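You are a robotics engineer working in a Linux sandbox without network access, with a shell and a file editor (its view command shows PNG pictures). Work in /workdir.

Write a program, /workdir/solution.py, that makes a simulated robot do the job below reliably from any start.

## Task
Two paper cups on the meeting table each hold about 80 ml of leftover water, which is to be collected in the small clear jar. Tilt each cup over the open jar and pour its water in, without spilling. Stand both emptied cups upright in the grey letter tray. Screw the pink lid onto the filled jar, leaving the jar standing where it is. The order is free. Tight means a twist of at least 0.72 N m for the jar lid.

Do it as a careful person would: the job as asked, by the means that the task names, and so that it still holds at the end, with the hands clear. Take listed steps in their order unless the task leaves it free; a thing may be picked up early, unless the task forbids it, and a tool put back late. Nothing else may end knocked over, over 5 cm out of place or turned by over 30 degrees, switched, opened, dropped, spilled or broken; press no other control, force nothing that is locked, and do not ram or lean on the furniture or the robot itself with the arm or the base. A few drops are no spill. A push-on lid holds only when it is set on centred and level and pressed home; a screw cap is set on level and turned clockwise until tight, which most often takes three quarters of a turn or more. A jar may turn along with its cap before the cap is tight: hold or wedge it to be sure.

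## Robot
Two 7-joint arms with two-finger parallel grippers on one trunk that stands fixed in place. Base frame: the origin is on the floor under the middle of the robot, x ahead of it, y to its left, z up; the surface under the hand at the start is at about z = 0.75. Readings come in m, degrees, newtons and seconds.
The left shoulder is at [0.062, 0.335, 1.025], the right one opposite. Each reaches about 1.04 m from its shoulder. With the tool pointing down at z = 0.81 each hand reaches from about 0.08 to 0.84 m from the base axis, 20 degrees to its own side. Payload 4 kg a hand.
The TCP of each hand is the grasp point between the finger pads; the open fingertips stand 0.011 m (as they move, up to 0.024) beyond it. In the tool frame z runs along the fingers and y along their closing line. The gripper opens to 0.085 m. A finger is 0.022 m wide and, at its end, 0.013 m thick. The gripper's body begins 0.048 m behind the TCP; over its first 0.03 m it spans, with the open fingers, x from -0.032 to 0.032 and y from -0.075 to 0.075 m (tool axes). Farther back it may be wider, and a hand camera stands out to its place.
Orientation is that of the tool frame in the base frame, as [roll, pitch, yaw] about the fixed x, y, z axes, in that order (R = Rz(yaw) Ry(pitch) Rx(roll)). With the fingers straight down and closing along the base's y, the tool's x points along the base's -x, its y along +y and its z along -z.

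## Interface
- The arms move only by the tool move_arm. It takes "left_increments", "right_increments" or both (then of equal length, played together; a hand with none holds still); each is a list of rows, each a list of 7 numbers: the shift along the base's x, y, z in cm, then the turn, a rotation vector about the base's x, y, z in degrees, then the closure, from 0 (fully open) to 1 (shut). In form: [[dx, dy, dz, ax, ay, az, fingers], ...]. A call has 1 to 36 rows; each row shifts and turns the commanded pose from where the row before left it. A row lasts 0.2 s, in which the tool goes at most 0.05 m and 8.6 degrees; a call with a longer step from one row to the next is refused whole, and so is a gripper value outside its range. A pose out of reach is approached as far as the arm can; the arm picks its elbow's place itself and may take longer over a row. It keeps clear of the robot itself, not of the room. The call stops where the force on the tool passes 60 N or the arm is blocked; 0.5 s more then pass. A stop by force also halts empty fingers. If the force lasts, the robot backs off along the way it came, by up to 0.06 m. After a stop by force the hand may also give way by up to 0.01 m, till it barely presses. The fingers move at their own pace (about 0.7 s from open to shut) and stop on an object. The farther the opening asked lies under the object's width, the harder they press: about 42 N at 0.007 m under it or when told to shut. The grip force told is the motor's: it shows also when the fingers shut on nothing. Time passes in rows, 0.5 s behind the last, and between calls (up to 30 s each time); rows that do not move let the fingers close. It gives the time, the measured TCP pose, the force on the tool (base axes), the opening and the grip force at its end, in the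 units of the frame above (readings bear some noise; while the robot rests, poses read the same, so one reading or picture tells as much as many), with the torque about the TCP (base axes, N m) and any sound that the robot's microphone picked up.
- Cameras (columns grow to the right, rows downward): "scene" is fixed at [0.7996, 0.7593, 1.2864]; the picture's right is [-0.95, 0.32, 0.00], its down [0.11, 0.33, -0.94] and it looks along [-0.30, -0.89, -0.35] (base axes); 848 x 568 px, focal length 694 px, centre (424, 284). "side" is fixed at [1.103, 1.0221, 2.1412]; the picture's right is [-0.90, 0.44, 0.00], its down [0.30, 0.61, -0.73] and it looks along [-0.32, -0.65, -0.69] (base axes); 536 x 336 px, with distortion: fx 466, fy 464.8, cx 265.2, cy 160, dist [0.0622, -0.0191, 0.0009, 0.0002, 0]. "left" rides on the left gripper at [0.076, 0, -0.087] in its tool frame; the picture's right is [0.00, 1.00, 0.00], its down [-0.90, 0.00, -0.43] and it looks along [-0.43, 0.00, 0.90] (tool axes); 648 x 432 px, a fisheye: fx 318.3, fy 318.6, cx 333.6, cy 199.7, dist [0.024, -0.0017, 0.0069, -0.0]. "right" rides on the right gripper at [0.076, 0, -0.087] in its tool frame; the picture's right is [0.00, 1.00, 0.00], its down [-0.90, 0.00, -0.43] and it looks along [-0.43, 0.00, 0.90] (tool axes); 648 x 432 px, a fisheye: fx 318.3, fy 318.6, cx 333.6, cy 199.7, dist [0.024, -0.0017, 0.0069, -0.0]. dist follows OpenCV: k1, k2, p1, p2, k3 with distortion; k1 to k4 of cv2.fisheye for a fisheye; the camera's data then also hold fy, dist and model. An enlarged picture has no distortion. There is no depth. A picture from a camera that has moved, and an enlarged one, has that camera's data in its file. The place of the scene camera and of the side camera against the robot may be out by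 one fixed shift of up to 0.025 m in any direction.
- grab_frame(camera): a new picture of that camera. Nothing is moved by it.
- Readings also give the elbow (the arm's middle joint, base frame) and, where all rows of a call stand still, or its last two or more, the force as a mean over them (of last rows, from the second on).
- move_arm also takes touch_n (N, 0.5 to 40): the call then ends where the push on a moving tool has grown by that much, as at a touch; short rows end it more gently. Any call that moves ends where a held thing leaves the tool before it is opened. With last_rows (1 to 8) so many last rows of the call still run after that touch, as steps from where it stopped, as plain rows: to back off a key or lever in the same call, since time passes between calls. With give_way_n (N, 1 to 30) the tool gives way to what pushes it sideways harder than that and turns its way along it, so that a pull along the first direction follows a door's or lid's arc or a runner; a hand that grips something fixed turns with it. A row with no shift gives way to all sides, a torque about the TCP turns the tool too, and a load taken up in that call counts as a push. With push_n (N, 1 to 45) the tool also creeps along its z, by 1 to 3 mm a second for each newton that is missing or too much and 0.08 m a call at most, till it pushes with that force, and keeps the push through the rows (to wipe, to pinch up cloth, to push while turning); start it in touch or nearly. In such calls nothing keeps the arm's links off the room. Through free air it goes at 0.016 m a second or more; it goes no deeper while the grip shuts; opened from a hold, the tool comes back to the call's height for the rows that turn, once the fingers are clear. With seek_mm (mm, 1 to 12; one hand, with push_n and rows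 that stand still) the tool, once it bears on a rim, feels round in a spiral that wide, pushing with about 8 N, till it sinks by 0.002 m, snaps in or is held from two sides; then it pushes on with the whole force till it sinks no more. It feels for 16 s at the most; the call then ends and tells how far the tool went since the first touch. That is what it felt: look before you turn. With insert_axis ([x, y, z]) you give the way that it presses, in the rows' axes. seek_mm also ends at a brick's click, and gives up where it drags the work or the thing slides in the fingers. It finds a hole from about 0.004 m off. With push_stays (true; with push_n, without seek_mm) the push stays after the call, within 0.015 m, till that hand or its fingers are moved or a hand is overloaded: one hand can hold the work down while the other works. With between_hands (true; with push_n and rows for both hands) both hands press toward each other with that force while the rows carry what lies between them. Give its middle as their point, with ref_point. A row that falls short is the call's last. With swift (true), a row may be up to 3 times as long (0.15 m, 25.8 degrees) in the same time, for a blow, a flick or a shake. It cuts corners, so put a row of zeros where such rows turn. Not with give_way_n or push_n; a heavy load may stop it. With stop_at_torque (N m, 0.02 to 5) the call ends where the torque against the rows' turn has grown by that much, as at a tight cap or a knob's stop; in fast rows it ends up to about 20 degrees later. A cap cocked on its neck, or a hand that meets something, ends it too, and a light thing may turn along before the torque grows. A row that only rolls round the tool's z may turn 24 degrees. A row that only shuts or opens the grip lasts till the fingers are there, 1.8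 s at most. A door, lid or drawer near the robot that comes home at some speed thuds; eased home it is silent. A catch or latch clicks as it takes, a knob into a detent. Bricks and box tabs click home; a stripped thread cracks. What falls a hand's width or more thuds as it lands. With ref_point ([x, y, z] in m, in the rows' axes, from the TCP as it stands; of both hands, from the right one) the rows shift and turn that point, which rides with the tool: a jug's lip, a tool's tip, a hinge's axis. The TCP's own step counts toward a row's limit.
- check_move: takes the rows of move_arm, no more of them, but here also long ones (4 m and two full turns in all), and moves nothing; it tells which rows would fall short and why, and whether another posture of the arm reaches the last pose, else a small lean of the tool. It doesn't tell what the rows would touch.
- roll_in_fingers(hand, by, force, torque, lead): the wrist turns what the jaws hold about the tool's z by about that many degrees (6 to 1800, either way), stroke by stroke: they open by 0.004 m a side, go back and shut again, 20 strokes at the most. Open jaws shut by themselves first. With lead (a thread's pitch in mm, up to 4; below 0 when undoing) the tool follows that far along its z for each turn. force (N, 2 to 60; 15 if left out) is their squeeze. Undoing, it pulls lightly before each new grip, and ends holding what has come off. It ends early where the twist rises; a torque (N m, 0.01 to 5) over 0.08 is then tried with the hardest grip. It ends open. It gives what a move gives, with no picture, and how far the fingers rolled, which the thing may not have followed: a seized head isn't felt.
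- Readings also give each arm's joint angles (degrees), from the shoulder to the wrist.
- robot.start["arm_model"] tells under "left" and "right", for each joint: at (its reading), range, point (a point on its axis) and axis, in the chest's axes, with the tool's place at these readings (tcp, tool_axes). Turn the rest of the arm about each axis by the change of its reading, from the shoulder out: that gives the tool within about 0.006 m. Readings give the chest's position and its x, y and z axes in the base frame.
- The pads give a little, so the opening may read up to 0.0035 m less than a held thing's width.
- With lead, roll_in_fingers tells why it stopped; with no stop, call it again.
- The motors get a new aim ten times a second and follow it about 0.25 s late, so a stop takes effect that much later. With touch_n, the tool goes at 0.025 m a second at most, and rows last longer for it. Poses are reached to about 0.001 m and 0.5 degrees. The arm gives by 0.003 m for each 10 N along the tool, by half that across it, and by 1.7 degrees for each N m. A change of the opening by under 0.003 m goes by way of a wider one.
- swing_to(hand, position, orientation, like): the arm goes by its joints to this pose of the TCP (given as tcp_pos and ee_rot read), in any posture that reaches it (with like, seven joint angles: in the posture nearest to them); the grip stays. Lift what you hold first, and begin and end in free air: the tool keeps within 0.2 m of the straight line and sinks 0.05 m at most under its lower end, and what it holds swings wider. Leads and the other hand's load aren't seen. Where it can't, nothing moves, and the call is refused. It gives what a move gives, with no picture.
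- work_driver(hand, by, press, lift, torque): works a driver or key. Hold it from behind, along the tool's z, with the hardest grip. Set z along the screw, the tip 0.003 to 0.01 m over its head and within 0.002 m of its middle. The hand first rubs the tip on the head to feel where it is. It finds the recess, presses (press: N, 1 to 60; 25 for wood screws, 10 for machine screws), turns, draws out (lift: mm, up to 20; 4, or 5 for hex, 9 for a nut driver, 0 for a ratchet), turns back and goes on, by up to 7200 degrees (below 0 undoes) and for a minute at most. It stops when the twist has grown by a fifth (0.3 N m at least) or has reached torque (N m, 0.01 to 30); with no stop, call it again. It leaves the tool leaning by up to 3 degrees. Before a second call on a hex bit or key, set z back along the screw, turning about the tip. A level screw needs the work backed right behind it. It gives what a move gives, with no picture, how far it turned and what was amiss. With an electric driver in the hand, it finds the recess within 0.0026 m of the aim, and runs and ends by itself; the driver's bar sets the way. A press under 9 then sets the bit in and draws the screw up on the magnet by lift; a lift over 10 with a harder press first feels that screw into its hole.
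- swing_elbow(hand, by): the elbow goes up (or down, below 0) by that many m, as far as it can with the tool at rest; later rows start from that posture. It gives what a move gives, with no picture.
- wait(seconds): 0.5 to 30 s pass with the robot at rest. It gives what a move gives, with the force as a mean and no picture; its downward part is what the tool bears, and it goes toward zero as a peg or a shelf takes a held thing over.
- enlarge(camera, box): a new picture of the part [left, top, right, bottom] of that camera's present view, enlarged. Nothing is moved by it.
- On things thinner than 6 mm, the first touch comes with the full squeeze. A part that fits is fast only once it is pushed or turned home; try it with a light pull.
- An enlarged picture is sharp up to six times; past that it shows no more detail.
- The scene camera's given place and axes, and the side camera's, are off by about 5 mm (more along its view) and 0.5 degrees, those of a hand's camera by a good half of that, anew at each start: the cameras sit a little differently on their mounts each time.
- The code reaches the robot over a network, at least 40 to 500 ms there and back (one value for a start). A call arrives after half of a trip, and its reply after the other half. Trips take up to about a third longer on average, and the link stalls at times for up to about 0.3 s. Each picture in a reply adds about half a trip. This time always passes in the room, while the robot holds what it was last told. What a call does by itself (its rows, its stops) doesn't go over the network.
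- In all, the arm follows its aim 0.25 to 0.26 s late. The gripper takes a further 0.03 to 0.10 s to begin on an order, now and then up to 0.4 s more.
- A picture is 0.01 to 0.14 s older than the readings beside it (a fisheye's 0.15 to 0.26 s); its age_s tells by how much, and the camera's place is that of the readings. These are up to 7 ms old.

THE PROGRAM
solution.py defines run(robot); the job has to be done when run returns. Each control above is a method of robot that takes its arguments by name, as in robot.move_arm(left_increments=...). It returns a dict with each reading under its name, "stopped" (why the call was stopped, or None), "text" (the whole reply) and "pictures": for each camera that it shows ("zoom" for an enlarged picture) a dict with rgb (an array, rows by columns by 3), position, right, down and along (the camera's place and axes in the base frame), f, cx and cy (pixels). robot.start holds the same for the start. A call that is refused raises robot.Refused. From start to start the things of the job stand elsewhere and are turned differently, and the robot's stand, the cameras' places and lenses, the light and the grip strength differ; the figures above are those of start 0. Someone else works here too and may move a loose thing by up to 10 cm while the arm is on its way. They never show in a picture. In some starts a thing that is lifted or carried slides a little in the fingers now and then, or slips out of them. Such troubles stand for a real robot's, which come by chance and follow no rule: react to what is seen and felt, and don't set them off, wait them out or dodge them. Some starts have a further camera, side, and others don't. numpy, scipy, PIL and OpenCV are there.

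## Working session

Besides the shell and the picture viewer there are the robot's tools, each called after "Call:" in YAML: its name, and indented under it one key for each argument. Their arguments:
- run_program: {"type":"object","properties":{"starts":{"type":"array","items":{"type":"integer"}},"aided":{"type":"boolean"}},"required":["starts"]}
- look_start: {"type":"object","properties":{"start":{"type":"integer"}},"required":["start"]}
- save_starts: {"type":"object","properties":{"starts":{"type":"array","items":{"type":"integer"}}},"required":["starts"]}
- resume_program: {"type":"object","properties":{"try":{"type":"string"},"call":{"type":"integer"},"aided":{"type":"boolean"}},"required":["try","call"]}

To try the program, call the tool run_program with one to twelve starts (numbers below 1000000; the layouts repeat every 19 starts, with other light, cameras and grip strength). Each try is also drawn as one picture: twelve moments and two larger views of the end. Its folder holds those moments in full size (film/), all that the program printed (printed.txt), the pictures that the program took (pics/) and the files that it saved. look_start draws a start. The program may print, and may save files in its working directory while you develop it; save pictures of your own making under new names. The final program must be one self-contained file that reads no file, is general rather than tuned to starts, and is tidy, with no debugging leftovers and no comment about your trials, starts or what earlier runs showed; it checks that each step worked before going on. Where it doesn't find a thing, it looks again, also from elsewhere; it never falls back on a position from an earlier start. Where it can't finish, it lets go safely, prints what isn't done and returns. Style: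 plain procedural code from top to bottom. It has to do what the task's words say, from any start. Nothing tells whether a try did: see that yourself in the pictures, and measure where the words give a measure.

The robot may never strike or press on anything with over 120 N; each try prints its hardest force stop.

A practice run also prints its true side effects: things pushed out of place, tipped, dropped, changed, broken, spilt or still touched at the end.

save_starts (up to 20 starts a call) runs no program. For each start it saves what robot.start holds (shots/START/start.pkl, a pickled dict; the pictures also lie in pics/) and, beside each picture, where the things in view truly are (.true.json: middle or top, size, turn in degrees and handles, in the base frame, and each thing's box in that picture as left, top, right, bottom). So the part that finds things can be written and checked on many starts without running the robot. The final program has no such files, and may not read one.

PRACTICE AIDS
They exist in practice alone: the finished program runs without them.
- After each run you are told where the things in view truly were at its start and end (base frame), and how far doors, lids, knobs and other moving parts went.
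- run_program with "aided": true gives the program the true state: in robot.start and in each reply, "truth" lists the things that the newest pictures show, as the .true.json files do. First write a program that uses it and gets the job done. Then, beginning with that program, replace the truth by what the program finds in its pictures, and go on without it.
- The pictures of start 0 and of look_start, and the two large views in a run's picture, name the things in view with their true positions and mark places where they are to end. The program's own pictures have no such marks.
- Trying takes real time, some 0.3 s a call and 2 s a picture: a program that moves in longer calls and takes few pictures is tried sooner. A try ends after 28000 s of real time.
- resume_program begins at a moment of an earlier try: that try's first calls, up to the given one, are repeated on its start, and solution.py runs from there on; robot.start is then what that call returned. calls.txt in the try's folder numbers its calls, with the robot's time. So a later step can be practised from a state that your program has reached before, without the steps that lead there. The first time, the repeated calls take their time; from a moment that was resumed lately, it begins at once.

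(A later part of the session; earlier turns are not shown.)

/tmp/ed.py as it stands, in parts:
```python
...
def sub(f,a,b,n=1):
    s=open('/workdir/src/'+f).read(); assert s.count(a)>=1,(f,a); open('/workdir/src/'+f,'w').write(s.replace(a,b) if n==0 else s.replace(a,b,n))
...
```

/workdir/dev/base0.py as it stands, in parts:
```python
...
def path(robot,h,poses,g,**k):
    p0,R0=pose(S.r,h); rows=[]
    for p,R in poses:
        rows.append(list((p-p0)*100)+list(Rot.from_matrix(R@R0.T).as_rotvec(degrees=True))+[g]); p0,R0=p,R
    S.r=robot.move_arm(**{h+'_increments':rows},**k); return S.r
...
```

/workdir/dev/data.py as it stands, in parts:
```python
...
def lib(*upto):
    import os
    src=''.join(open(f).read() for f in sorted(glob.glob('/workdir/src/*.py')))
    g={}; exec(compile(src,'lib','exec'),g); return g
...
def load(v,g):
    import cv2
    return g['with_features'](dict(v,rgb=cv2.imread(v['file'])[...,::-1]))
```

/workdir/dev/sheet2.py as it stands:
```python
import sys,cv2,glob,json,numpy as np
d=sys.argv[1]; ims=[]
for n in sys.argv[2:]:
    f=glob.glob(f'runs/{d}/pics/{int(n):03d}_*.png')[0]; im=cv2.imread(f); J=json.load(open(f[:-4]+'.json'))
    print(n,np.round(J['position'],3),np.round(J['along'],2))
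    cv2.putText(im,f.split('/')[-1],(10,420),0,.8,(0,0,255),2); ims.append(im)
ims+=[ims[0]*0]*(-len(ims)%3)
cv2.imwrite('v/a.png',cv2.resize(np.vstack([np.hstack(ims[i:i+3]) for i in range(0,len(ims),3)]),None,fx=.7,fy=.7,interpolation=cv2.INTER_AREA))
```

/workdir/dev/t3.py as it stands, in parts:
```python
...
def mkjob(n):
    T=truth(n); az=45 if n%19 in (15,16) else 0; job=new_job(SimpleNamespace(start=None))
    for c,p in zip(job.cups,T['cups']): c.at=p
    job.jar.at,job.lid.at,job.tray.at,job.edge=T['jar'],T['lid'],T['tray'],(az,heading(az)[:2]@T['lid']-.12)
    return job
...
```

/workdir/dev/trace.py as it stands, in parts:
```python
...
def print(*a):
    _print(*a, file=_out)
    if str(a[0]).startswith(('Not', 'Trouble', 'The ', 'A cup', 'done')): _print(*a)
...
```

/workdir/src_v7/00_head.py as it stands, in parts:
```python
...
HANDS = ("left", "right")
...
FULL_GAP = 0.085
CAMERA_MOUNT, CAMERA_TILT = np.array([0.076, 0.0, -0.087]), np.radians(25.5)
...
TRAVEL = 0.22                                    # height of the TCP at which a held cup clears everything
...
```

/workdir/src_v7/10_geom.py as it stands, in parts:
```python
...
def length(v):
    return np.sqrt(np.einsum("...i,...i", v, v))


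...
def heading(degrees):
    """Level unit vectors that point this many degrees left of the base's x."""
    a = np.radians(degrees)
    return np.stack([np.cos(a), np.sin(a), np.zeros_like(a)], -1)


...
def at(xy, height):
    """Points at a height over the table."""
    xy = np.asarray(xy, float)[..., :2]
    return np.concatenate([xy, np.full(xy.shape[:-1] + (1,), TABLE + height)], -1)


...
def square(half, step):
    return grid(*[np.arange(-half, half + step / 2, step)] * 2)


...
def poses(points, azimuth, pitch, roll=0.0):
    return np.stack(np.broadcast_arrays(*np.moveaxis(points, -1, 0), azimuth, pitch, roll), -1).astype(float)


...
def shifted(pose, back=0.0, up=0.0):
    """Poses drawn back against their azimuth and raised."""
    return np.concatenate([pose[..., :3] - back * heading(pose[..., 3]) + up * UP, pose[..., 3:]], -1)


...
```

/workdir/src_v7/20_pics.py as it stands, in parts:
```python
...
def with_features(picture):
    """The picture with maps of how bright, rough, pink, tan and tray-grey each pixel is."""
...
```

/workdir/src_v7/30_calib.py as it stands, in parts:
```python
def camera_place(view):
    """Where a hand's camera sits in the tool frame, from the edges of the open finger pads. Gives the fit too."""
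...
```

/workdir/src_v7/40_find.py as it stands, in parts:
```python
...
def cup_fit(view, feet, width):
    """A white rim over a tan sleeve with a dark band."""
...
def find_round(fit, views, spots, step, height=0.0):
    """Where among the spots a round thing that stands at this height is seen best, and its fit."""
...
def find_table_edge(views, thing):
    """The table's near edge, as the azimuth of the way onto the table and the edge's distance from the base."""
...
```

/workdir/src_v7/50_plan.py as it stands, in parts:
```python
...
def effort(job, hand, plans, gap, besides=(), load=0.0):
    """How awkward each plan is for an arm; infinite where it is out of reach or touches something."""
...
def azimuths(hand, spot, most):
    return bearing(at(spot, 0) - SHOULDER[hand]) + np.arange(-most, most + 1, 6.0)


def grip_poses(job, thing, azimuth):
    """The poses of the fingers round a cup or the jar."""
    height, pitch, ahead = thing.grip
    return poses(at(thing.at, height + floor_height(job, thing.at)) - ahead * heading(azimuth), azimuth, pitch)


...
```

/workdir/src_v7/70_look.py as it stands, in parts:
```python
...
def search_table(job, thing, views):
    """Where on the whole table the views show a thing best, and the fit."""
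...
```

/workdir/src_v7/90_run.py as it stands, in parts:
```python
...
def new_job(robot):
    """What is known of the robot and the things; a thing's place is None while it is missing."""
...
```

Call:
run_program:
  starts: [216,217,218,219,220,221,222,223,224,225,226,227]

```text
start 216: the program ran to its end; ended at 465 s after 195 calls; force stops 0; side effects: none; picture: runs/035_start216/film.png
truly, at the start (base frame, m): paper cup middle [0.546, 0.25, 0.806], turned 20.0 degrees; plastic jar middle [0.524, -0.166, 0.796], turned -159.0 degrees; letter tray top [0.821, 0.094, 0.754], turned -147.0 degrees; paper cup middle [0.506, -0.325, 0.806], turned 51.0 degrees; jar lid middle [0.42, -0.15, 0.757], turned -90.0 degrees
truly, at the end (base frame, m): paper cup middle [0.802, 0.177, 0.81], turned 26.0 degrees; plastic jar middle [0.523, -0.167, 0.796], turned -160.0 degrees; letter tray top [0.821, 0.094, 0.754], turned -147.0 degrees; paper cup middle [0.891, 0.048, 0.81], turned 59.0 degrees
truly, parts that move: cable box lid turns from 0 (shut) to 105 (open) degrees: -0 at the start, -0 to -0 on the way, -0 at the end; white pen button slides from 0 (shut) to 5 (open) mm: -0 at the start, -0 to -0 on the way, -0 at the end
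A cup is poured out: it got 0.90 N lighter.
A cup is poured out: it got 0.76 N lighter.
The lid is tight: it took a twist of 1.07 N m after 266 degrees.
The job is done.

start 217: the program ran to its end; ended at 421 s after 222 calls; force stops 0; side effects: none; picture: runs/035_start217/film.png
truly, at the start (base frame, m): paper cup middle [0.604, 0.142, 0.806], turned -137.0 degrees; plastic jar middle [0.466, -0.259, 0.796], turned -59.0 degrees; letter tray top [0.907, -0.326, 0.754], turned -146.0 degrees; paper cup middle [0.411, -0.474, 0.806], turned -165.0 degrees; jar lid middle [0.37, -0.2, 0.757], turned -90.0 degrees
truly, at the end (base frame, m): paper cup middle [0.99, -0.387, 0.81], turned -153.0 degrees; plastic jar middle [0.465, -0.255, 0.796], turned -72.0 degrees; letter tray top [0.907, -0.326, 0.754], turned -146.0 degrees; paper cup middle [0.867, -0.244, 0.81], turned -143.0 degrees; jar lid middle [0.465, -0.255, 0.839], turned 142.0 degrees
truly, parts that move: cable box lid turns from 0 (shut) to 105 (open) degrees: -0 at the start, -0 to -0 on the way, -0 at the end
A cup is poured out: it got 0.60 N lighter.
A cup is poured out: it got 0.74 N lighter.
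The lid is tight: it took a twist of 1.22 N m after 282 degrees.
The job is done.

start 218: the program ran to its end; ended at 449 s after 199 calls; force stops 0; side effects: none; picture: runs/035_start218/film.png
truly, at the start (base frame, m): paper cup middle [0.625, 0.376, 0.806], turned -168.0 degrees; plastic jar middle [0.67, 0.054, 0.796], turned -9.0 degrees; letter tray top [0.987, -0.087, 0.754], turned -78.0 degrees; paper cup middle [0.657, -0.313, 0.806], turned -122.0 degrees; jar lid middle [0.57, -0.1, 0.757], turned -90.0 degrees
truly, at the end (base frame, m): paper cup middle [1.022, -0.069, 0.81], turned 152.0 degrees; plastic jar middle [0.669, 0.053, 0.796], turned -12.0 degrees; letter tray top [0.987, -0.087, 0.754], turned -78.0 degrees; paper cup middle [0.898, -0.114, 0.81], turned -90.0 degrees
truly, parts that move: cable box lid turns from 0 (shut) to 105 (open) degrees: -0 at the start, -0 to -0 on the way, -0 at the end
A cup is poured out: it got 0.81 N lighter.
A cup is poured out: it got 0.68 N lighter.
The lid is tight: it took a twist of 1.25 N m after 272 degrees.
The job is done.

start 219: the program ran to its end; ended at 450 s after 194 calls; force stops 0; side effects: none; picture: runs/035_start219/film.png
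truly, at the start (base frame, m): paper cup middle [0.619, 0.263, 0.806], turned 141.0 degrees; plastic jar middle [0.619, -0.099, 0.796], turned 0.0 degrees; letter tray top [0.855, -0.271, 0.754], turned -109.0 degrees; paper cup middle [0.558, -0.457, 0.806], turned 162.0 degrees; jar lid middle [0.42, -0.15, 0.757], turned -90.0 degrees
truly, at the end (base frame, m): paper cup middle [0.932, -0.287, 0.81], turned 95.0 degrees; plastic jar middle [0.618, -0.098, 0.796], turned 1.0 degrees; letter tray top [0.855, -0.271, 0.754], turned -109.0 degrees; paper cup middle [0.798, -0.283, 0.81], turned -161.0 degrees
truly, parts that move: cable box lid turns from 0 (shut) to 105 (open) degrees: -0 at the start, -0 to -0 on the way, -0 at the end
A cup is poured out: it got 0.89 N lighter.
A cup is poured out: it got 1.04 N lighter.
The lid is tight: it took a twist of 1.19 N m after 267 degrees.
The job is done.

start 220: the program ran to its end; ended at 436 s after 197 calls; force stops 0; side effects: none; picture: runs/035_start220/film.png
truly, at the start (base frame, m): paper cup middle [0.675, 0.185, 0.806], turned 55.0 degrees; plastic jar middle [0.65, -0.176, 0.796], turned -91.0 degrees; letter tray top [1.034, 0.148, 0.754], turned 69.0 degrees; paper cup middle [0.787, -0.311, 0.806], turned 137.0 degrees; jar lid middle [0.62, -0.05, 0.757], turned -90.0 degrees
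truly, at the end (base frame, m): paper cup middle [0.965, 0.227, 0.81], turned 85.0 degrees; plastic jar middle [0.649, -0.176, 0.796], turned -92.0 degrees; letter tray top [1.034, 0.148, 0.754], turned 69.0 degrees; paper cup middle [0.922, 0.117, 0.81], turned 143.0 degrees
truly, parts that move: cable box lid turns from 0 (shut) to 105 (open) degrees: -0 at the start, -0 to -0 on the way, -0 at the end
A cup is poured out: it got 0.63 N lighter.
A cup is poured out: it got 0.73 N lighter.
The lid is tight: it took a twist of 1.08 N m after 266 degrees.
The job is done.

start 221: the program ran to its end; ended at 438 s after 197 calls; force stops 0; side effects: none; picture: runs/035_start221/film.png
truly, at the start (base frame, m): paper cup middle [0.747, 0.293, 0.806], turned 41.0 degrees; plastic jar middle [0.674, 0.0, 0.796], turned -156.0 degrees; letter tray top [0.985, -0.072, 0.754], turned -107.0 degrees; paper cup middle [0.774, -0.319, 0.806], turned -36.0 degrees; jar lid middle [0.57, -0.1, 0.757], turned -90.0 degrees
truly, at the end (base frame, m): paper cup middle [1.025, -0.091, 0.81], turned 4.0 degrees; plastic jar middle [0.673, 0.001, 0.796], turned -170.0 degrees; letter tray top [0.985, -0.072, 0.754], turned -107.0 degrees; paper cup middle [0.926, -0.017, 0.81], turned -50.0 degrees
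truly, parts that move: cable box lid turns from 0 (shut) to 105 (open) degrees: -0 at the start, -0 to -0 on the way, -0 at the end
A cup is poured out: it got 0.76 N lighter.
A cup is poured out: it got 0.72 N lighter.
The lid is tight: it took a twist of 1.29 N m after 283 degrees.
The job is done.

start 222: the program ran to its end; ended at 416 s after 198 calls; force stops 0; side effects: none; picture: runs/035_start222/film.png
truly, at the start (base frame, m): paper cup middle [0.605, 0.272, 0.806], turned -143.0 degrees; plastic jar middle [0.763, 0.092, 0.796], turned 32.0 degrees; letter tray top [0.912, -0.177, 0.754], turned 78.0 degrees; paper cup middle [0.789, -0.401, 0.806], turned 98.0 degrees; jar lid middle [0.62, -0.05, 0.757], turned -90.0 degrees
truly, at the end (base frame, m): paper cup middle [1.007, -0.183, 0.81], turned 166.0 degrees; plastic jar middle [0.761, 0.093, 0.796], turned 28.0 degrees; letter tray top [0.912, -0.177, 0.754], turned 78.0 degrees; paper cup middle [0.875, -0.137, 0.81], turned 121.0 degrees
truly, parts that move: cable box lid turns from 0 (shut) to 105 (open) degrees: -0 at the start, -0 to -0 on the way, -0 at the end
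A cup is poured out: it got 0.60 N lighter.
A cup is poured out: it got 0.98 N lighter.
The lid is tight: it took a twist of 1.07 N m after 272 degrees.
The job is done.

start 223: the program ran to its end; ended at 425 s after 201 calls; force stops 0; side effects: none; picture: runs/035_start223/film.png
truly, at the start (base frame, m): paper cup middle [0.684, 0.421, 0.806], turned 45.0 degrees; plastic jar middle [0.782, -0.081, 0.796], turned -163.0 degrees; letter tray top [0.972, 0.029, 0.754], turned -179.0 degrees; paper cup middle [0.615, -0.402, 0.806], turned -34.0 degrees; jar lid middle [0.62, -0.05, 0.757], turned -90.0 degrees
truly, at the end (base frame, m): paper cup middle [0.984, 0.108, 0.81], turned -19.0 degrees; plastic jar middle [0.784, -0.08, 0.796], turned -164.0 degrees; letter tray top [0.972, 0.029, 0.754], turned -179.0 degrees; paper cup middle [0.993, -0.031, 0.81], turned -8.0 degrees
truly, parts that move: cable box lid turns from 0 (shut) to 105 (open) degrees: -0 at the start, -0 to -0 on the way, -0 at the end; side chair seat turns from 0 (shut) to 360 (open) degrees: -0 at the start, -0 to -0 on the way, -0 at the end
A cup is poured out: it got 0.80 N lighter.
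A cup is poured out: it got 0.60 N lighter.
The lid is tight: it took a twist of 1.07 N m after 269 degrees.
The job is done.

start 224: the program ran to its end; ended at 1199 s after 551 calls; force stops 0; side effects: none; picture: runs/035_start224/film.png
truly, at the start (base frame, m): paper cup middle [0.262, 0.533, 0.806], turned -123.0 degrees; plastic jar middle [0.543, 0.362, 0.796], turned -60.0 degrees; letter tray top [0.585, 0.866, 0.754], turned -162.0 degrees; paper cup middle [0.81, 0.326, 0.806], turned -16.0 degrees; jar lid middle [0.438, 0.438, 0.757], turned -45.0 degrees
truly, at the end (base frame, m): paper cup middle [0.262, 0.533, 0.806], turned -123.0 degrees; plastic jar middle [0.543, 0.362, 0.796], turned -63.0 degrees; letter tray top [0.585, 0.866, 0.754], turned -162.0 degrees; paper cup middle [0.587, 0.955, 0.81], turned 30.0 degrees; jar lid middle [0.543, 0.362, 0.839], turned -165.0 degrees
truly, parts that move: cable box lid turns from 0 (shut) to 105 (open) degrees: -0 at the start, -0 to -0 on the way, -0 at the end; white pen button slides from 0 (shut) to 5 (open) mm: -0 at the start, -0 to -0 on the way, -0 at the end
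A cup is poured out: it got 0.96 N lighter.
Trouble: a cup is nowhere to be seen
Trouble: a cup is nowhere to be seen
Trouble: a cup is nowhere to be seen
Trouble: a cup is nowhere to be seen
Trouble: a cup is nowhere to be seen
Trouble: a cup is nowhere to be seen
Trouble: a cup is nowhere to be seen
Trouble: a cup is nowhere to be seen
Trouble: a cup is nowhere to be seen
Trouble: a cup is nowhere to be seen
The lid is tight: it took a twist of 1.05 N m after 272 degrees.
Not done: a cup isn't emptied into the jar; a cup doesn't stand in the tray

start 225: the program ran to its end; ended at 609 s after 262 calls; force stops 0; side effects: none; picture: runs/035_start225/film.png
truly, at the start (base frame, m): paper cup middle [0.378, 0.82, 0.806], turned -28.0 degrees; plastic jar middle [0.512, 0.324, 0.796], turned -26.0 degrees; letter tray top [0.611, 0.583, 0.754], turned 51.0 degrees; paper cup middle [0.835, 0.329, 0.806], turned 91.0 degrees
truly, at the end (base frame, m): paper cup middle [0.585, 0.67, 0.81], turned -31.0 degrees; plastic jar middle [0.509, 0.328, 0.796], turned -38.0 degrees; letter tray top [0.611, 0.583, 0.754], turned 51.0 degrees; paper cup middle [0.71, 0.543, 0.81], turned 51.0 degrees; jar lid middle [0.509, 0.328, 0.839], turned -132.0 degrees
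truly, parts that move: cable box lid turns from 0 (shut) to 105 (open) degrees: -0 at the start, -0 to -0 on the way, -0 at the end
A cup is poured out: it got 0.86 N lighter.
A cup is poured out: it got 0.68 N lighter.
Trouble: the lid has slipped from the fingers
The lid is tight: it took a twist of 1.09 N m after 282 degrees.
The job is done.

start 226: the program ran to its end; ended at 467 s after 233 calls; force stops 0; side effects: none; picture: runs/035_start226/film.png
truly, at the start (base frame, m): paper cup middle [0.35, 0.214, 0.806], turned -73.0 degrees; plastic jar middle [0.522, -0.273, 0.796], turned -8.0 degrees; letter tray top [0.976, -0.093, 0.754], turned -145.0 degrees; paper cup middle [0.468, -0.391, 0.806], turned -110.0 degrees; jar lid middle [0.42, -0.15, 0.757], turned -90.0 degrees
truly, at the end (base frame, m): paper cup middle [1.003, -0.146, 0.81], turned -176.0 degrees; plastic jar middle [0.521, -0.273, 0.796], turned -8.0 degrees; letter tray top [0.976, -0.093, 0.754], turned -145.0 degrees; paper cup middle [0.959, -0.014, 0.81], turned -100.0 degrees; jar lid middle [0.521, -0.273, 0.839], turned 145.0 degrees
truly, parts that move: cable box lid turns from 0 (shut) to 105 (open) degrees: -0 at the start, -0 to -0 on the way, -0 at the end
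A cup is poured out: it got 0.92 N lighter.
A cup is poured out: it got 0.59 N lighter.
The lid is tight: it took a twist of 1.19 N m after 268 degrees.
The job is done.

start 227: the program ran to its end; ended at 481 s after 200 calls; force stops 0; side effects: none; picture: runs/035_start227/film.png
truly, at the start (base frame, m): paper cup middle [0.384, 0.012, 0.806], turned 64.0 degrees; plastic jar middle [0.503, 0.018, 0.796], turned 94.0 degrees; letter tray top [0.834, 0.028, 0.754], turned 114.0 degrees; paper cup middle [0.591, -0.41, 0.806], turned -60.0 degrees; jar lid middle [0.42, -0.15, 0.757], turned -90.0 degrees
truly, at the end (base frame, m): paper cup middle [0.919, 0.078, 0.81], turned -12.0 degrees; plastic jar middle [0.502, 0.02, 0.796], turned 81.0 degrees; letter tray top [0.834, 0.028, 0.754], turned 114.0 degrees; paper cup middle [0.81, -0.017, 0.81], turned -38.0 degrees
truly, parts that move: cable box lid turns from 0 (shut) to 105 (open) degrees: -0 at the start, -0 to -0 on the way, -0 at the end
A cup is poured out: it got 0.80 N lighter.
A cup is poured out: it got 0.64 N lighter.
The lid is tight: it took a twist of 1.08 N m after 277 degrees.
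The job is done.
```

```bash
cd /workdir; ls runs/035_start224/pics | head -60 | tr '\n' ' '; head -50 runs/035_start224/calls.txt | tr '\n' ';'; cat dev/t3.py
```

```text
000_left.json 000_left.png 000_right.json 000_right.png 000_scene.json 000_scene.png 000_side.json 000_side.png 001_left.json 001_left.png 002_right.json 002_right.png 012_left.json 012_left.png 018_right.json 018_right.png 020_left.json 020_left.png 023_right.json 023_right.png 025_left.json 025_left.png 028_right.json 028_right.png 031_left.json 031_left.png 033_right.json 033_right.png 036_left.json 036_left.png 038_right.json 038_right.png 042_left.json 042_left.png 046_right.json 046_right.png 050_left.json 050_left.png 054_right.json 054_right.png 066_left.json 066_left.png 071_left.json 071_left.png 072_right.json 072_right.png 074_left.json 074_left.png 079_left.json 079_left.png 080_left.json 080_left.png 089_left.json 089_left.png 091_left.json 091_left.png 092_right.json 092_right.png 096_left.json 096_left.png 1 0.2 s grab_frame;2 0.9 s grab_frame;3 9.6 s swing_to;4 16.9 s swing_to;5 20.9 s swing_to;6 25.2 s swing_to;7 31.3 s swing_to;8 31.6 s grab_frame;9 35.8 s swing_to;10 40.0 s swing_to;11 46.1 s swing_to;12 46.4 s grab_frame;13 48.9 s swing_to;14 49.1 s grab_frame;15 51.5 s swing_to;16 51.8 s grab_frame;17 54.4 s swing_to;18 54.7 s grab_frame;19 57.2 s swing_to;20 57.4 s grab_frame;21 65.8 s swing_to;22 66.1 s grab_frame;23 68.8 s swing_to;24 69.1 s grab_frame;25 72.7 s swing_to;26 73.0 s grab_frame;27 75.7 s swing_to;28 76.0 s grab_frame;29 80.6 s swing_to;30 83.5 s swing_to;31 83.7 s grab_frame;32 86.8 s swing_to;33 89.6 s swing_to;34 89.9 s grab_frame;35 93.9 s swing_to;36 97.3 s swing_to;37 97.6 s grab_frame;38 100.4 s swing_to;39 103.8 s swing_to;40 104.1 s grab_frame;41 108.6 s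 swing_to;42 110.9 s swing_to;43 114.0 s swing_to;44 116.3 s swing_to;45 122.6 s swing_to;46 129.7 s swing_to;47 133.2 s swing_to;48 133.4 s grab_frame;49 135.8 s swing_to;50 138.2 s swing_to;import sys,time; sys.path[:0]=['dev','.']
from data import *; G=lib(); globals().update(G)
np.set_printoptions(suppress=True,linewidth=200,precision=2)
def mkjob(n):
    T=truth(n); az=45 if n%19 in (15,16) else 0; job=new_job(SimpleNamespace(start=None))
    for c,p in zip(job.cups,T['cups']): c.at=p
    job.jar.at,job.lid.at,job.tray.at,job.edge=T['jar'],T['lid'],T['tray'],(az,heading(az)[:2]@T['lid']-.12)
    return job
if __name__=='__main__':
  for n in range(19):
    job=mkjob(n); s=f'{n}'
    for c in job.cups: c.at=None
    h,p=best_for_lid(job)
    P,E=grip_plans(job,OTHER[h],job.jar); print(n,h,p,'pick %.1f hold %.1f'%(lid_plans(job,h,p)[1].min(),E.min()),'az',P[E.argmin(),0,3].round(),'stroke',6*len(stroke(job,h,p,P[E.argmin(),-1])))
```

View /workdir/runs/035_start224/film.png

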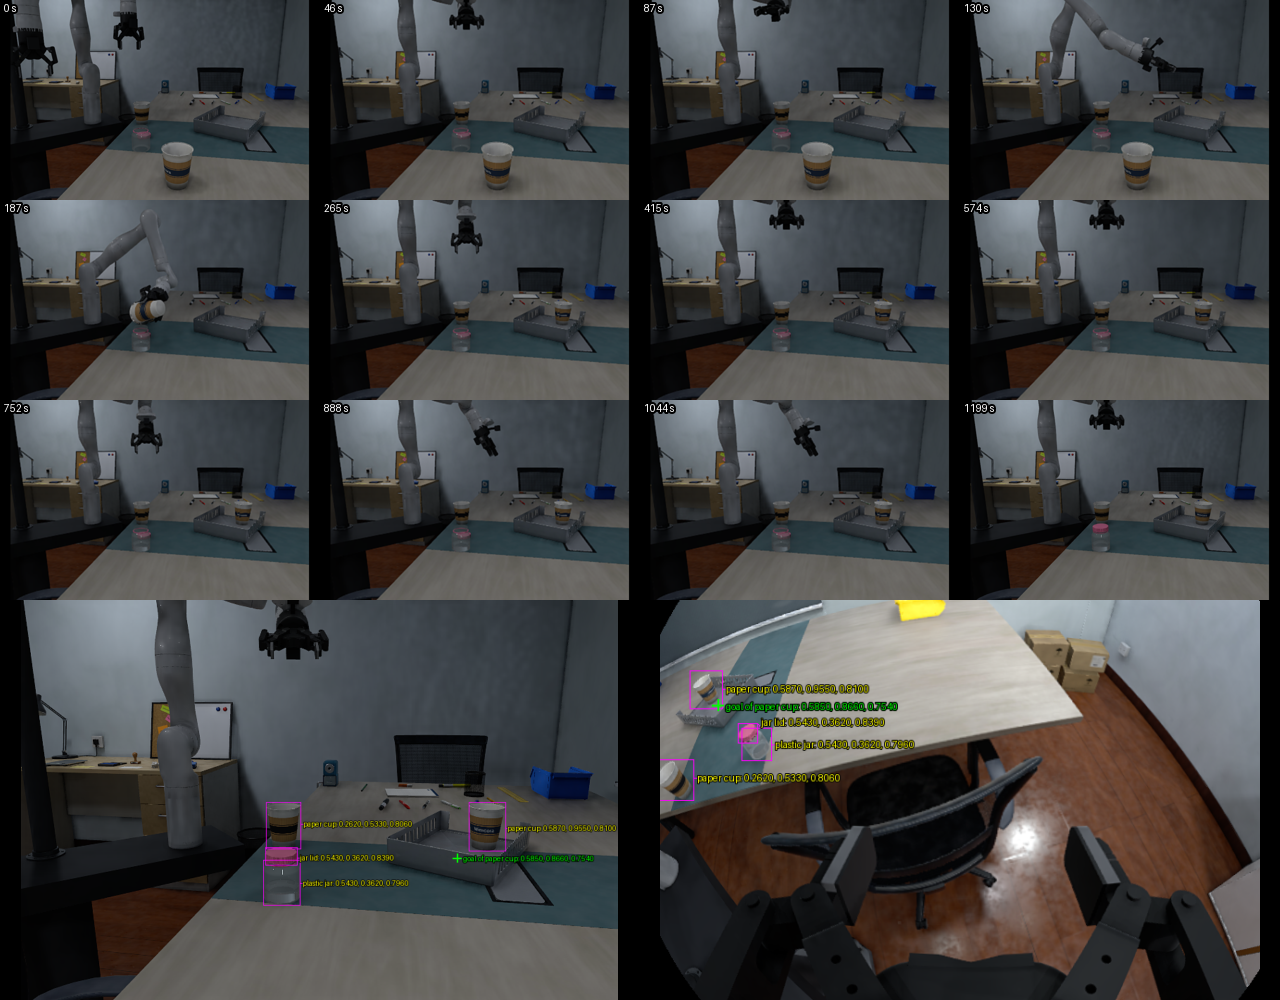

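```bash
cd /workdir && cat dev/data.py; python dev/sheet2.py 035_start224 12 18 20 23 25 28 31 36 42 46 50 54; cat runs/035_start224/pics/012_left.json
```

```text
import pickle, glob, json, numpy as np
def lib(*upto):
    import os
    src=''.join(open(f).read() for f in sorted(glob.glob('/workdir/src/*.py')))
    g={}; exec(compile(src,'lib','exec'),g); return g
def truth(n):
    T={}
    for f in glob.glob(f'/workdir/shots/{n%19}/pics/*.true.json'):
        for o in json.load(open(f))['things']:
            if 'top' in o: T['tray']=np.array([*o['top'][:2],o['yaw']])
            elif 'cup' in o['name']: T.setdefault('cups',set()).add(tuple(o['centre'][:2]))
            elif o['name']=='jar lid': T['lid']=np.array(o['centre'][:2])
            elif o['name']=='plastic jar': T['jar']=np.array(o['centre'][:2])
    T['cups']=np.array(sorted(T['cups']))
    if 'lid' not in T: T['lid']=np.array({5:(.67,-.1),6:(.62,-.1),14:(.62,-.05)}[n%19])
    return T
def survey(n):
    return pickle.load(open(glob.glob(f'/workdir/runs/0[01][09]_start{n}/log.pkl')[0],'rb'))
def views(n,g,start=True):
    from base0 import pose
    M=pickle.load(open('/workdir/dev/mount.pkl','rb')); V=[]
    for t,r in survey(n):
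        for h in ('left','right'):
            if h in r['pictures'] and (start or t!='start'):
                p,R=pose(r,h); V.append(dict(g['with_features'](r['pictures'][h]),position=p+R@M[n,h],hand=h,raw=r['pictures'][h]['position'],R=R))
    return V
def run_views(d,g):
    import cv2
    L=pickle.load(open(d+'/views.pkl','rb')); F=[f for f in sorted(glob.glob(d+'/pics/*.png')) if not f.split('/')[-1].startswith('000') and ('left' in f or 'right' in f)]
    assert len(F)==len(L),(len(F),len(L))
    return [dict(v,file=f) for v,f in zip(L,F)]
def load(v,g):
    import cv2
    return g['with_features'](dict(v,rgb=cv2.imread(v['file'])[...,::-1]))
12 [0.411 0.479 1.338] [ 0.49 -0.28 -0.82]
18 [ 0.411 -0.48   1.341] [ 0.49  0.28 -0.82]
20 [0.377 0.499 1.245] [ 0.14 -0.08 -0.99]
23 [ 0.376 -0.5    1.248] [ 0.14  0.08 -0.99]
25 [0.442 0.596 1.339] [ 0.57 -0.   -0.82]
28 [ 0.442 -0.596  1.34 ] [ 0.57  0.   -0.82]
31 [0.389 0.595 1.229] [ 0.08 -0.   -1.  ]
36 [0.397 0.725 1.319] [ 0.4   0.28 -0.87]
42 [0.378 0.428 1.38 ] [ 0.5  -0.49 -0.71]
46 [ 0.377 -0.428  1.382] [ 0.5   0.49 -0.72]
50 [0.357 0.696 1.229] [ 0.06  0.05 -1.  ]
54 [ 0.357 -0.697  1.231] [ 0.07 -0.04 -1.  ]
{"position": [0.411, 0.4789, 1.3385], "right": [-0.5004, -0.8657, -0.0025], "down": [-0.7118, 0.4131, -0.5681], "along": [0.4929, -0.2826, -0.823], "f": 318.3, "cx": 333.6, "cy": 199.7, "fy": 318.6, "dist": [0.024, -0.0017, 0.0069, -0.0], "model": "fisheye", "age_s": 0.197}
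```

View /workdir/v/a.png

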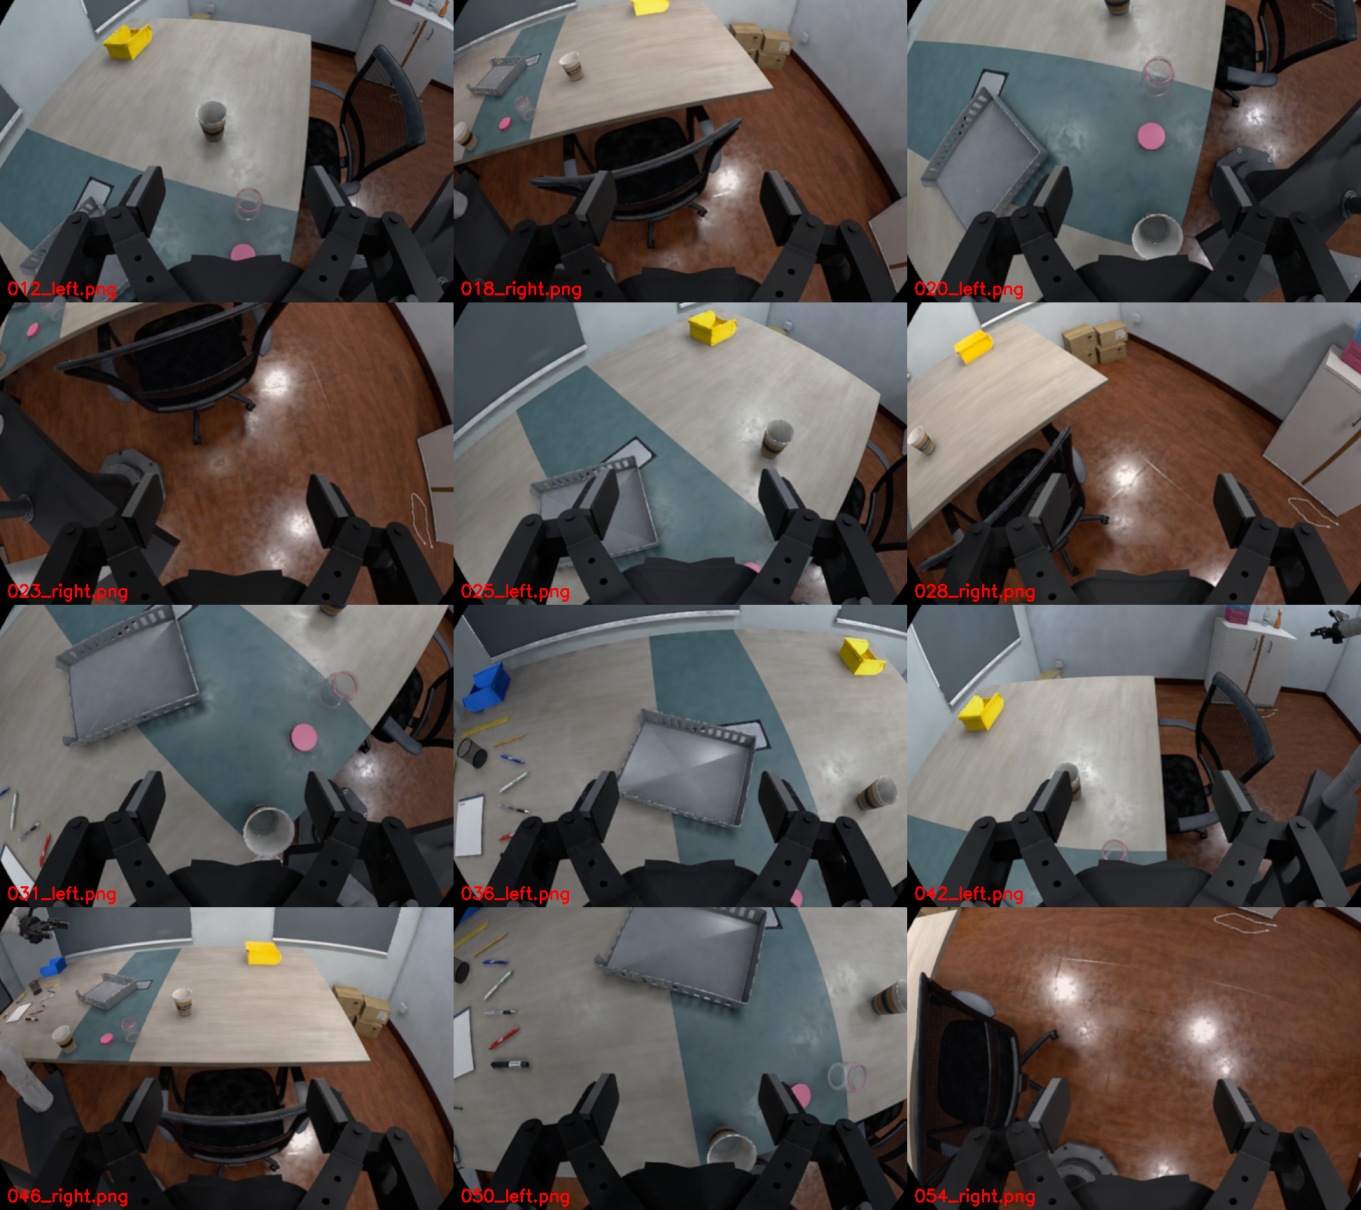

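```bash
cd /workdir && cat > dev/t40.py <<'E'
import sys,time,cv2; sys.path[:0]=['dev','.']
from data import *; G=lib(); globals().update(G)
np.set_printoptions(suppress=True,linewidth=200,precision=3)
def fviews(d,upto=14,skip=2):
    F=[f for f in sorted(glob.glob(d+'/pics/*.png'),key=lambda f:int(f.split('/')[-1].split('_')[0])) if not f.split('/')[-1].startswith('000')][:upto+skip]
    V=[];mount={}
    for f in F:
        J=json.load(open(f[:-4]+'.json')); h='left' if 'left' in f else 'right'
        v=with_features(dict({k:(np.array(x) if isinstance(x,list) else x) for k,x in J.items()},rgb=cv2.imread(f)[...,::-1],file=f.split('/')[-1]))
        c,s=np.cos(CAMERA_TILT),np.sin(CAMERA_TILT)
        R=np.array([v['right'],v['down'],v['along']]).T@np.array([[0,1,0],[-c,0,-s],[-s,0,c]])
        if h not in mount or mount[h][1]<.55: mount[h]=max(mount.get(h,(CAMERA_MOUNT,.2)),camera_place(v),key=lambda x:x[1])
        v['position']=v['position']+R@(mount[h][0]-CAMERA_MOUNT); V.append(v)
    return V[skip:]
if __name__=='__main__':
  for d,p in (('runs/035_start224',(.262,.533)),('runs/034_start205',(.262,.533))):
    V=fviews(d); p=np.array(p)
    for v in V:
        r=find_round(cup_fit,[v],p+square(.02,.007),.007); print(v['file'],r[0]-p,round(r[1],2),'raw %.2f'%cup_fit(v,at(r[0],0)[None],.0035)[0],'d %.2f'%length(at(p,0)-v['position']))
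    job=new_job(SimpleNamespace(start=None)); job.edge=find_table_edge(V[:6],at([.543,.362],0)); print(job.edge, heading(job.edge[0])[:2]@p)
    job.cups[0].at=np.array([.81,.326])
    for k in (6,8,10,12,14): print(k,search_table(job,job.cups[1],V[:k]))
E
python dev/t40.py
```

```text
012_left.png [-0.053 -0.053] 0.0 raw 0.00 d 0.61
018_right.png [0.005 0.004] 0.43 raw 0.58 d 1.18
020_left.png [ 0.001 -0.001] 0.27 raw 0.29 d 0.51
023_right.png [0.01  0.004] 0.11 raw 0.14 d 1.15
025_left.png [-0.053 -0.053] 0.0 raw 0.00 d 0.62
028_right.png [-0.053 -0.053] 0.0 raw 0.00 d 1.29
031_left.png [0.001 0.001] 0.37 raw 0.39 d 0.50
033_right.png [-0.053 -0.053] 0.0 raw 0.00 d 1.23
036_left.png [-0.053 -0.053] 0.0 raw 0.00 d 0.62
038_right.png [-0.053 -0.053] 0.0 raw 0.00 d 1.39
042_left.png [-0.053 -0.053] 0.0 raw 0.00 d 0.65
046_right.png [0.001 0.007] 0.46 raw 0.61 d 1.16
050_left.png [0.001 0.002] 0.45 raw 0.47 d 0.52
054_right.png [-0.053 -0.053] 0.0 raw 0.00 d 1.32
[44.879  0.5  ] 0.5617447520824673
6 (array([0.267, 0.536]), np.float64(0.43549929585070307))
8 (array([0.267, 0.536]), np.float64(0.43549929585070307))
10 (array([0.267, 0.536]), np.float64(0.43549929585070307))
12 (array([0.263, 0.54 ]), np.float64(0.46069831175701914))
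14 (array([0.263, 0.54 ]), np.float64(0.46069831175701914))
012_left.png [-0.053 -0.053] 0.0 raw 0.00 d 0.61
018_right.png [0.002 0.004] 0.52 raw 0.70 d 1.18
020_left.png [ 0.001 -0.001] 0.32 raw 0.34 d 0.51
022_right.png [ 0.011 -0.   ] 0.09 raw 0.12 d 1.15
025_left.png [-0.053 -0.053] 0.0 raw 0.00 d 0.62
027_right.png [-0.053 -0.053] 0.0 raw 0.00 d 1.28
036_left.png [-0.053 -0.053] 0.0 raw 0.00 d 0.42
041_left.png [-0.053 -0.053] 0.0 raw 0.00 d 0.58
042_right.png [0.003 0.005] 0.53 raw 0.71 d 1.18
045_left.png [-0.053 -0.053] 0.0 raw 0.00 d 0.53
050_left.png [-0.053 -0.053] 0.0 raw 0.00 d 0.57
051_left.png [-0.053 -0.053] 0.0 raw 0.00 d 0.57
060_left.png [-0.053 -0.053] 0.0 raw 0.00 d 0.44
063_left.png [-0.053 -0.053] 0.0 raw 0.00 d 0.40
[45.062  0.5  ] 0.5623577545639525
6 (array([0.264, 0.537]), np.float64(0.5229748093153235))
8 (array([0.264, 0.537]), np.float64(0.5229748093153235))
10 (array([0.265, 0.537]), np.float64(0.525498341192824))
12 (array([0.265, 0.537]), np.float64(0.525498341192824))
14 (array([0.265, 0.537]), np.float64(0.525498341192824))
```

```bash
cd /workdir && python - <<'E'
import sys
sys.path[:0]=['dev']
from ed import *
sub('50_plan.py','def grip_poses(job, thing, azimuth):','''def view_plans(job, hand, place):
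    """Plans to bring a hand's camera close to a place, looking down at it from the side, and their efforts."""
    spot = at(place, TRAVEL)
    plans = shifted(poses(spot, azimuths(hand, spot, 90), 20), 0.2)[:, None].repeat(2, 1)
    return plans, effort(job, hand, plans, FULL_GAP)


def grip_poses(job, thing, azimuth):''')
E
cat > dev/t41.py <<'E'
import sys; sys.path[:0]=['dev','.']
from t3 import *
for n in range(19):
    job=mkjob(n); s=f'{n}'
    for t in [*job.cups,job.jar,job.lid,job.tray]:
        s+=' | '+t.name
        for h in HANDS:
            P,E=view_plans(job,h,t.at); s+=' %.1f'%E.min()
        if n in (15,16) and t.name=='cup':
            for h in HANDS:
                P,E=view_plans(job,h,t.at); print(t.at,h,P[E.argmin(),0],E.min())
    print(s)
E
python dev/t41.py
```

```text
0 | cup 1.8 1.7 | cup 0.6 2.2 | jar 1.2 1.1 | lid 1.1 2.5 | tray 0.0 0.3
1 | cup 0.0 1.0 | cup 0.9 0.1 | jar 0.6 0.4 | lid 0.7 1.1 | tray 0.0 0.0
2 | cup 0.1 1.2 | cup 0.9 0.7 | jar 0.5 2.2 | lid 0.9 1.8 | tray 0.0 0.0
3 | cup 1.4 0.3 | cup 0.1 1.2 | jar 0.6 2.4 | lid 0.9 1.8 | tray 0.0 0.0
4 | cup 0.2 2.4 | cup 1.2 0.7 | jar 0.6 1.0 | lid 0.8 2.3 | tray 0.0 0.0
5 | cup 0.1 0.8 | cup 0.2 0.0 | jar 0.1 0.4 | lid 0.4 0.8 | tray 0.1 0.0
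6 | cup 0.0 1.0 | cup 0.6 0.2 | jar 1.0 0.8 | lid 0.6 0.9 | tray 0.0 0.0
7 | cup 0.3 1.6 | cup 1.4 0.4 | jar 0.6 1.4 | lid 0.9 1.8 | tray 0.3 0.2
8 | cup 0.1 2.0 | cup 1.0 0.5 | jar 0.5 1.8 | lid 0.8 2.3 | tray 0.0 0.2
9 | cup 1.0 0.1 | cup 0.1 0.9 | jar 0.7 0.5 | lid 0.7 1.1 | tray 0.0 0.0
10 | cup 0.0 1.3 | cup 1.1 0.3 | jar 0.6 0.9 | lid 0.9 1.8 | tray 0.0 0.3
11 | cup 0.8 0.3 | cup 0.0 0.5 | jar 0.4 0.9 | lid 0.6 0.8 | tray 0.0 0.0
12 | cup 0.6 0.0 | cup 0.0 0.5 | jar 0.6 0.6 | lid 0.7 1.1 | tray 0.0 0.0
13 | cup 1.2 0.3 | cup 0.0 0.5 | jar 0.5 0.3 | lid 0.6 0.8 | tray 0.0 0.2
14 | cup 0.1 1.1 | cup 0.8 0.0 | jar 0.2 0.4 | lid 0.6 0.8 | tray 0.0 0.0
[0.26 0.53] left [ 0.29  0.34  0.97 98.71 20.    0.  ] 2.967506779828498
[0.26 0.53] right [ 0.28  0.33  0.97 95.02 20.    0.  ] 0.19275057244841454
[0.81 0.33] left [  0.64   0.43   0.97 -30.69  20.     0.  ] 0.4447377499027563
[0.81 0.33] right [ 0.66  0.19  0.97 41.47 20.    0.  ] 0.02283279628254284
15 | cup 3.0 0.2 | cup 0.4 0.0 | jar 1.4 0.3 | lid 2.4 0.3 | tray 0.5 inf
[0.38 0.82] left [ 0.41  0.62  0.97 98.91 20.    0.  ] 0.9807677950717356
[0.38 0.82] right [ 0.33  0.63  0.97 74.7  20.    0.  ] 0.7881433228361251
[0.83 0.33] left [  0.66   0.43   0.97 -30.44  20.     0.  ] 0.3749151220382052
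[0.83 0.33] right [ 0.68  0.2   0.97 40.66 20.    0.  ] 0.011020522379056135
16 | cup 1.0 0.8 | cup 0.4 0.0 | jar 1.6 0.4 | lid 2.4 0.3 | tray 0.9 0.0
17 | cup 2.6 0.8 | cup 0.2 1.8 | jar 0.4 1.5 | lid 0.9 1.8 | tray 0.0 0.0
18 | cup 1.5 1.4 | cup 0.1 1.2 | jar 1.2 1.0 | lid 0.9 1.8 | tray 0.2 0.2
```

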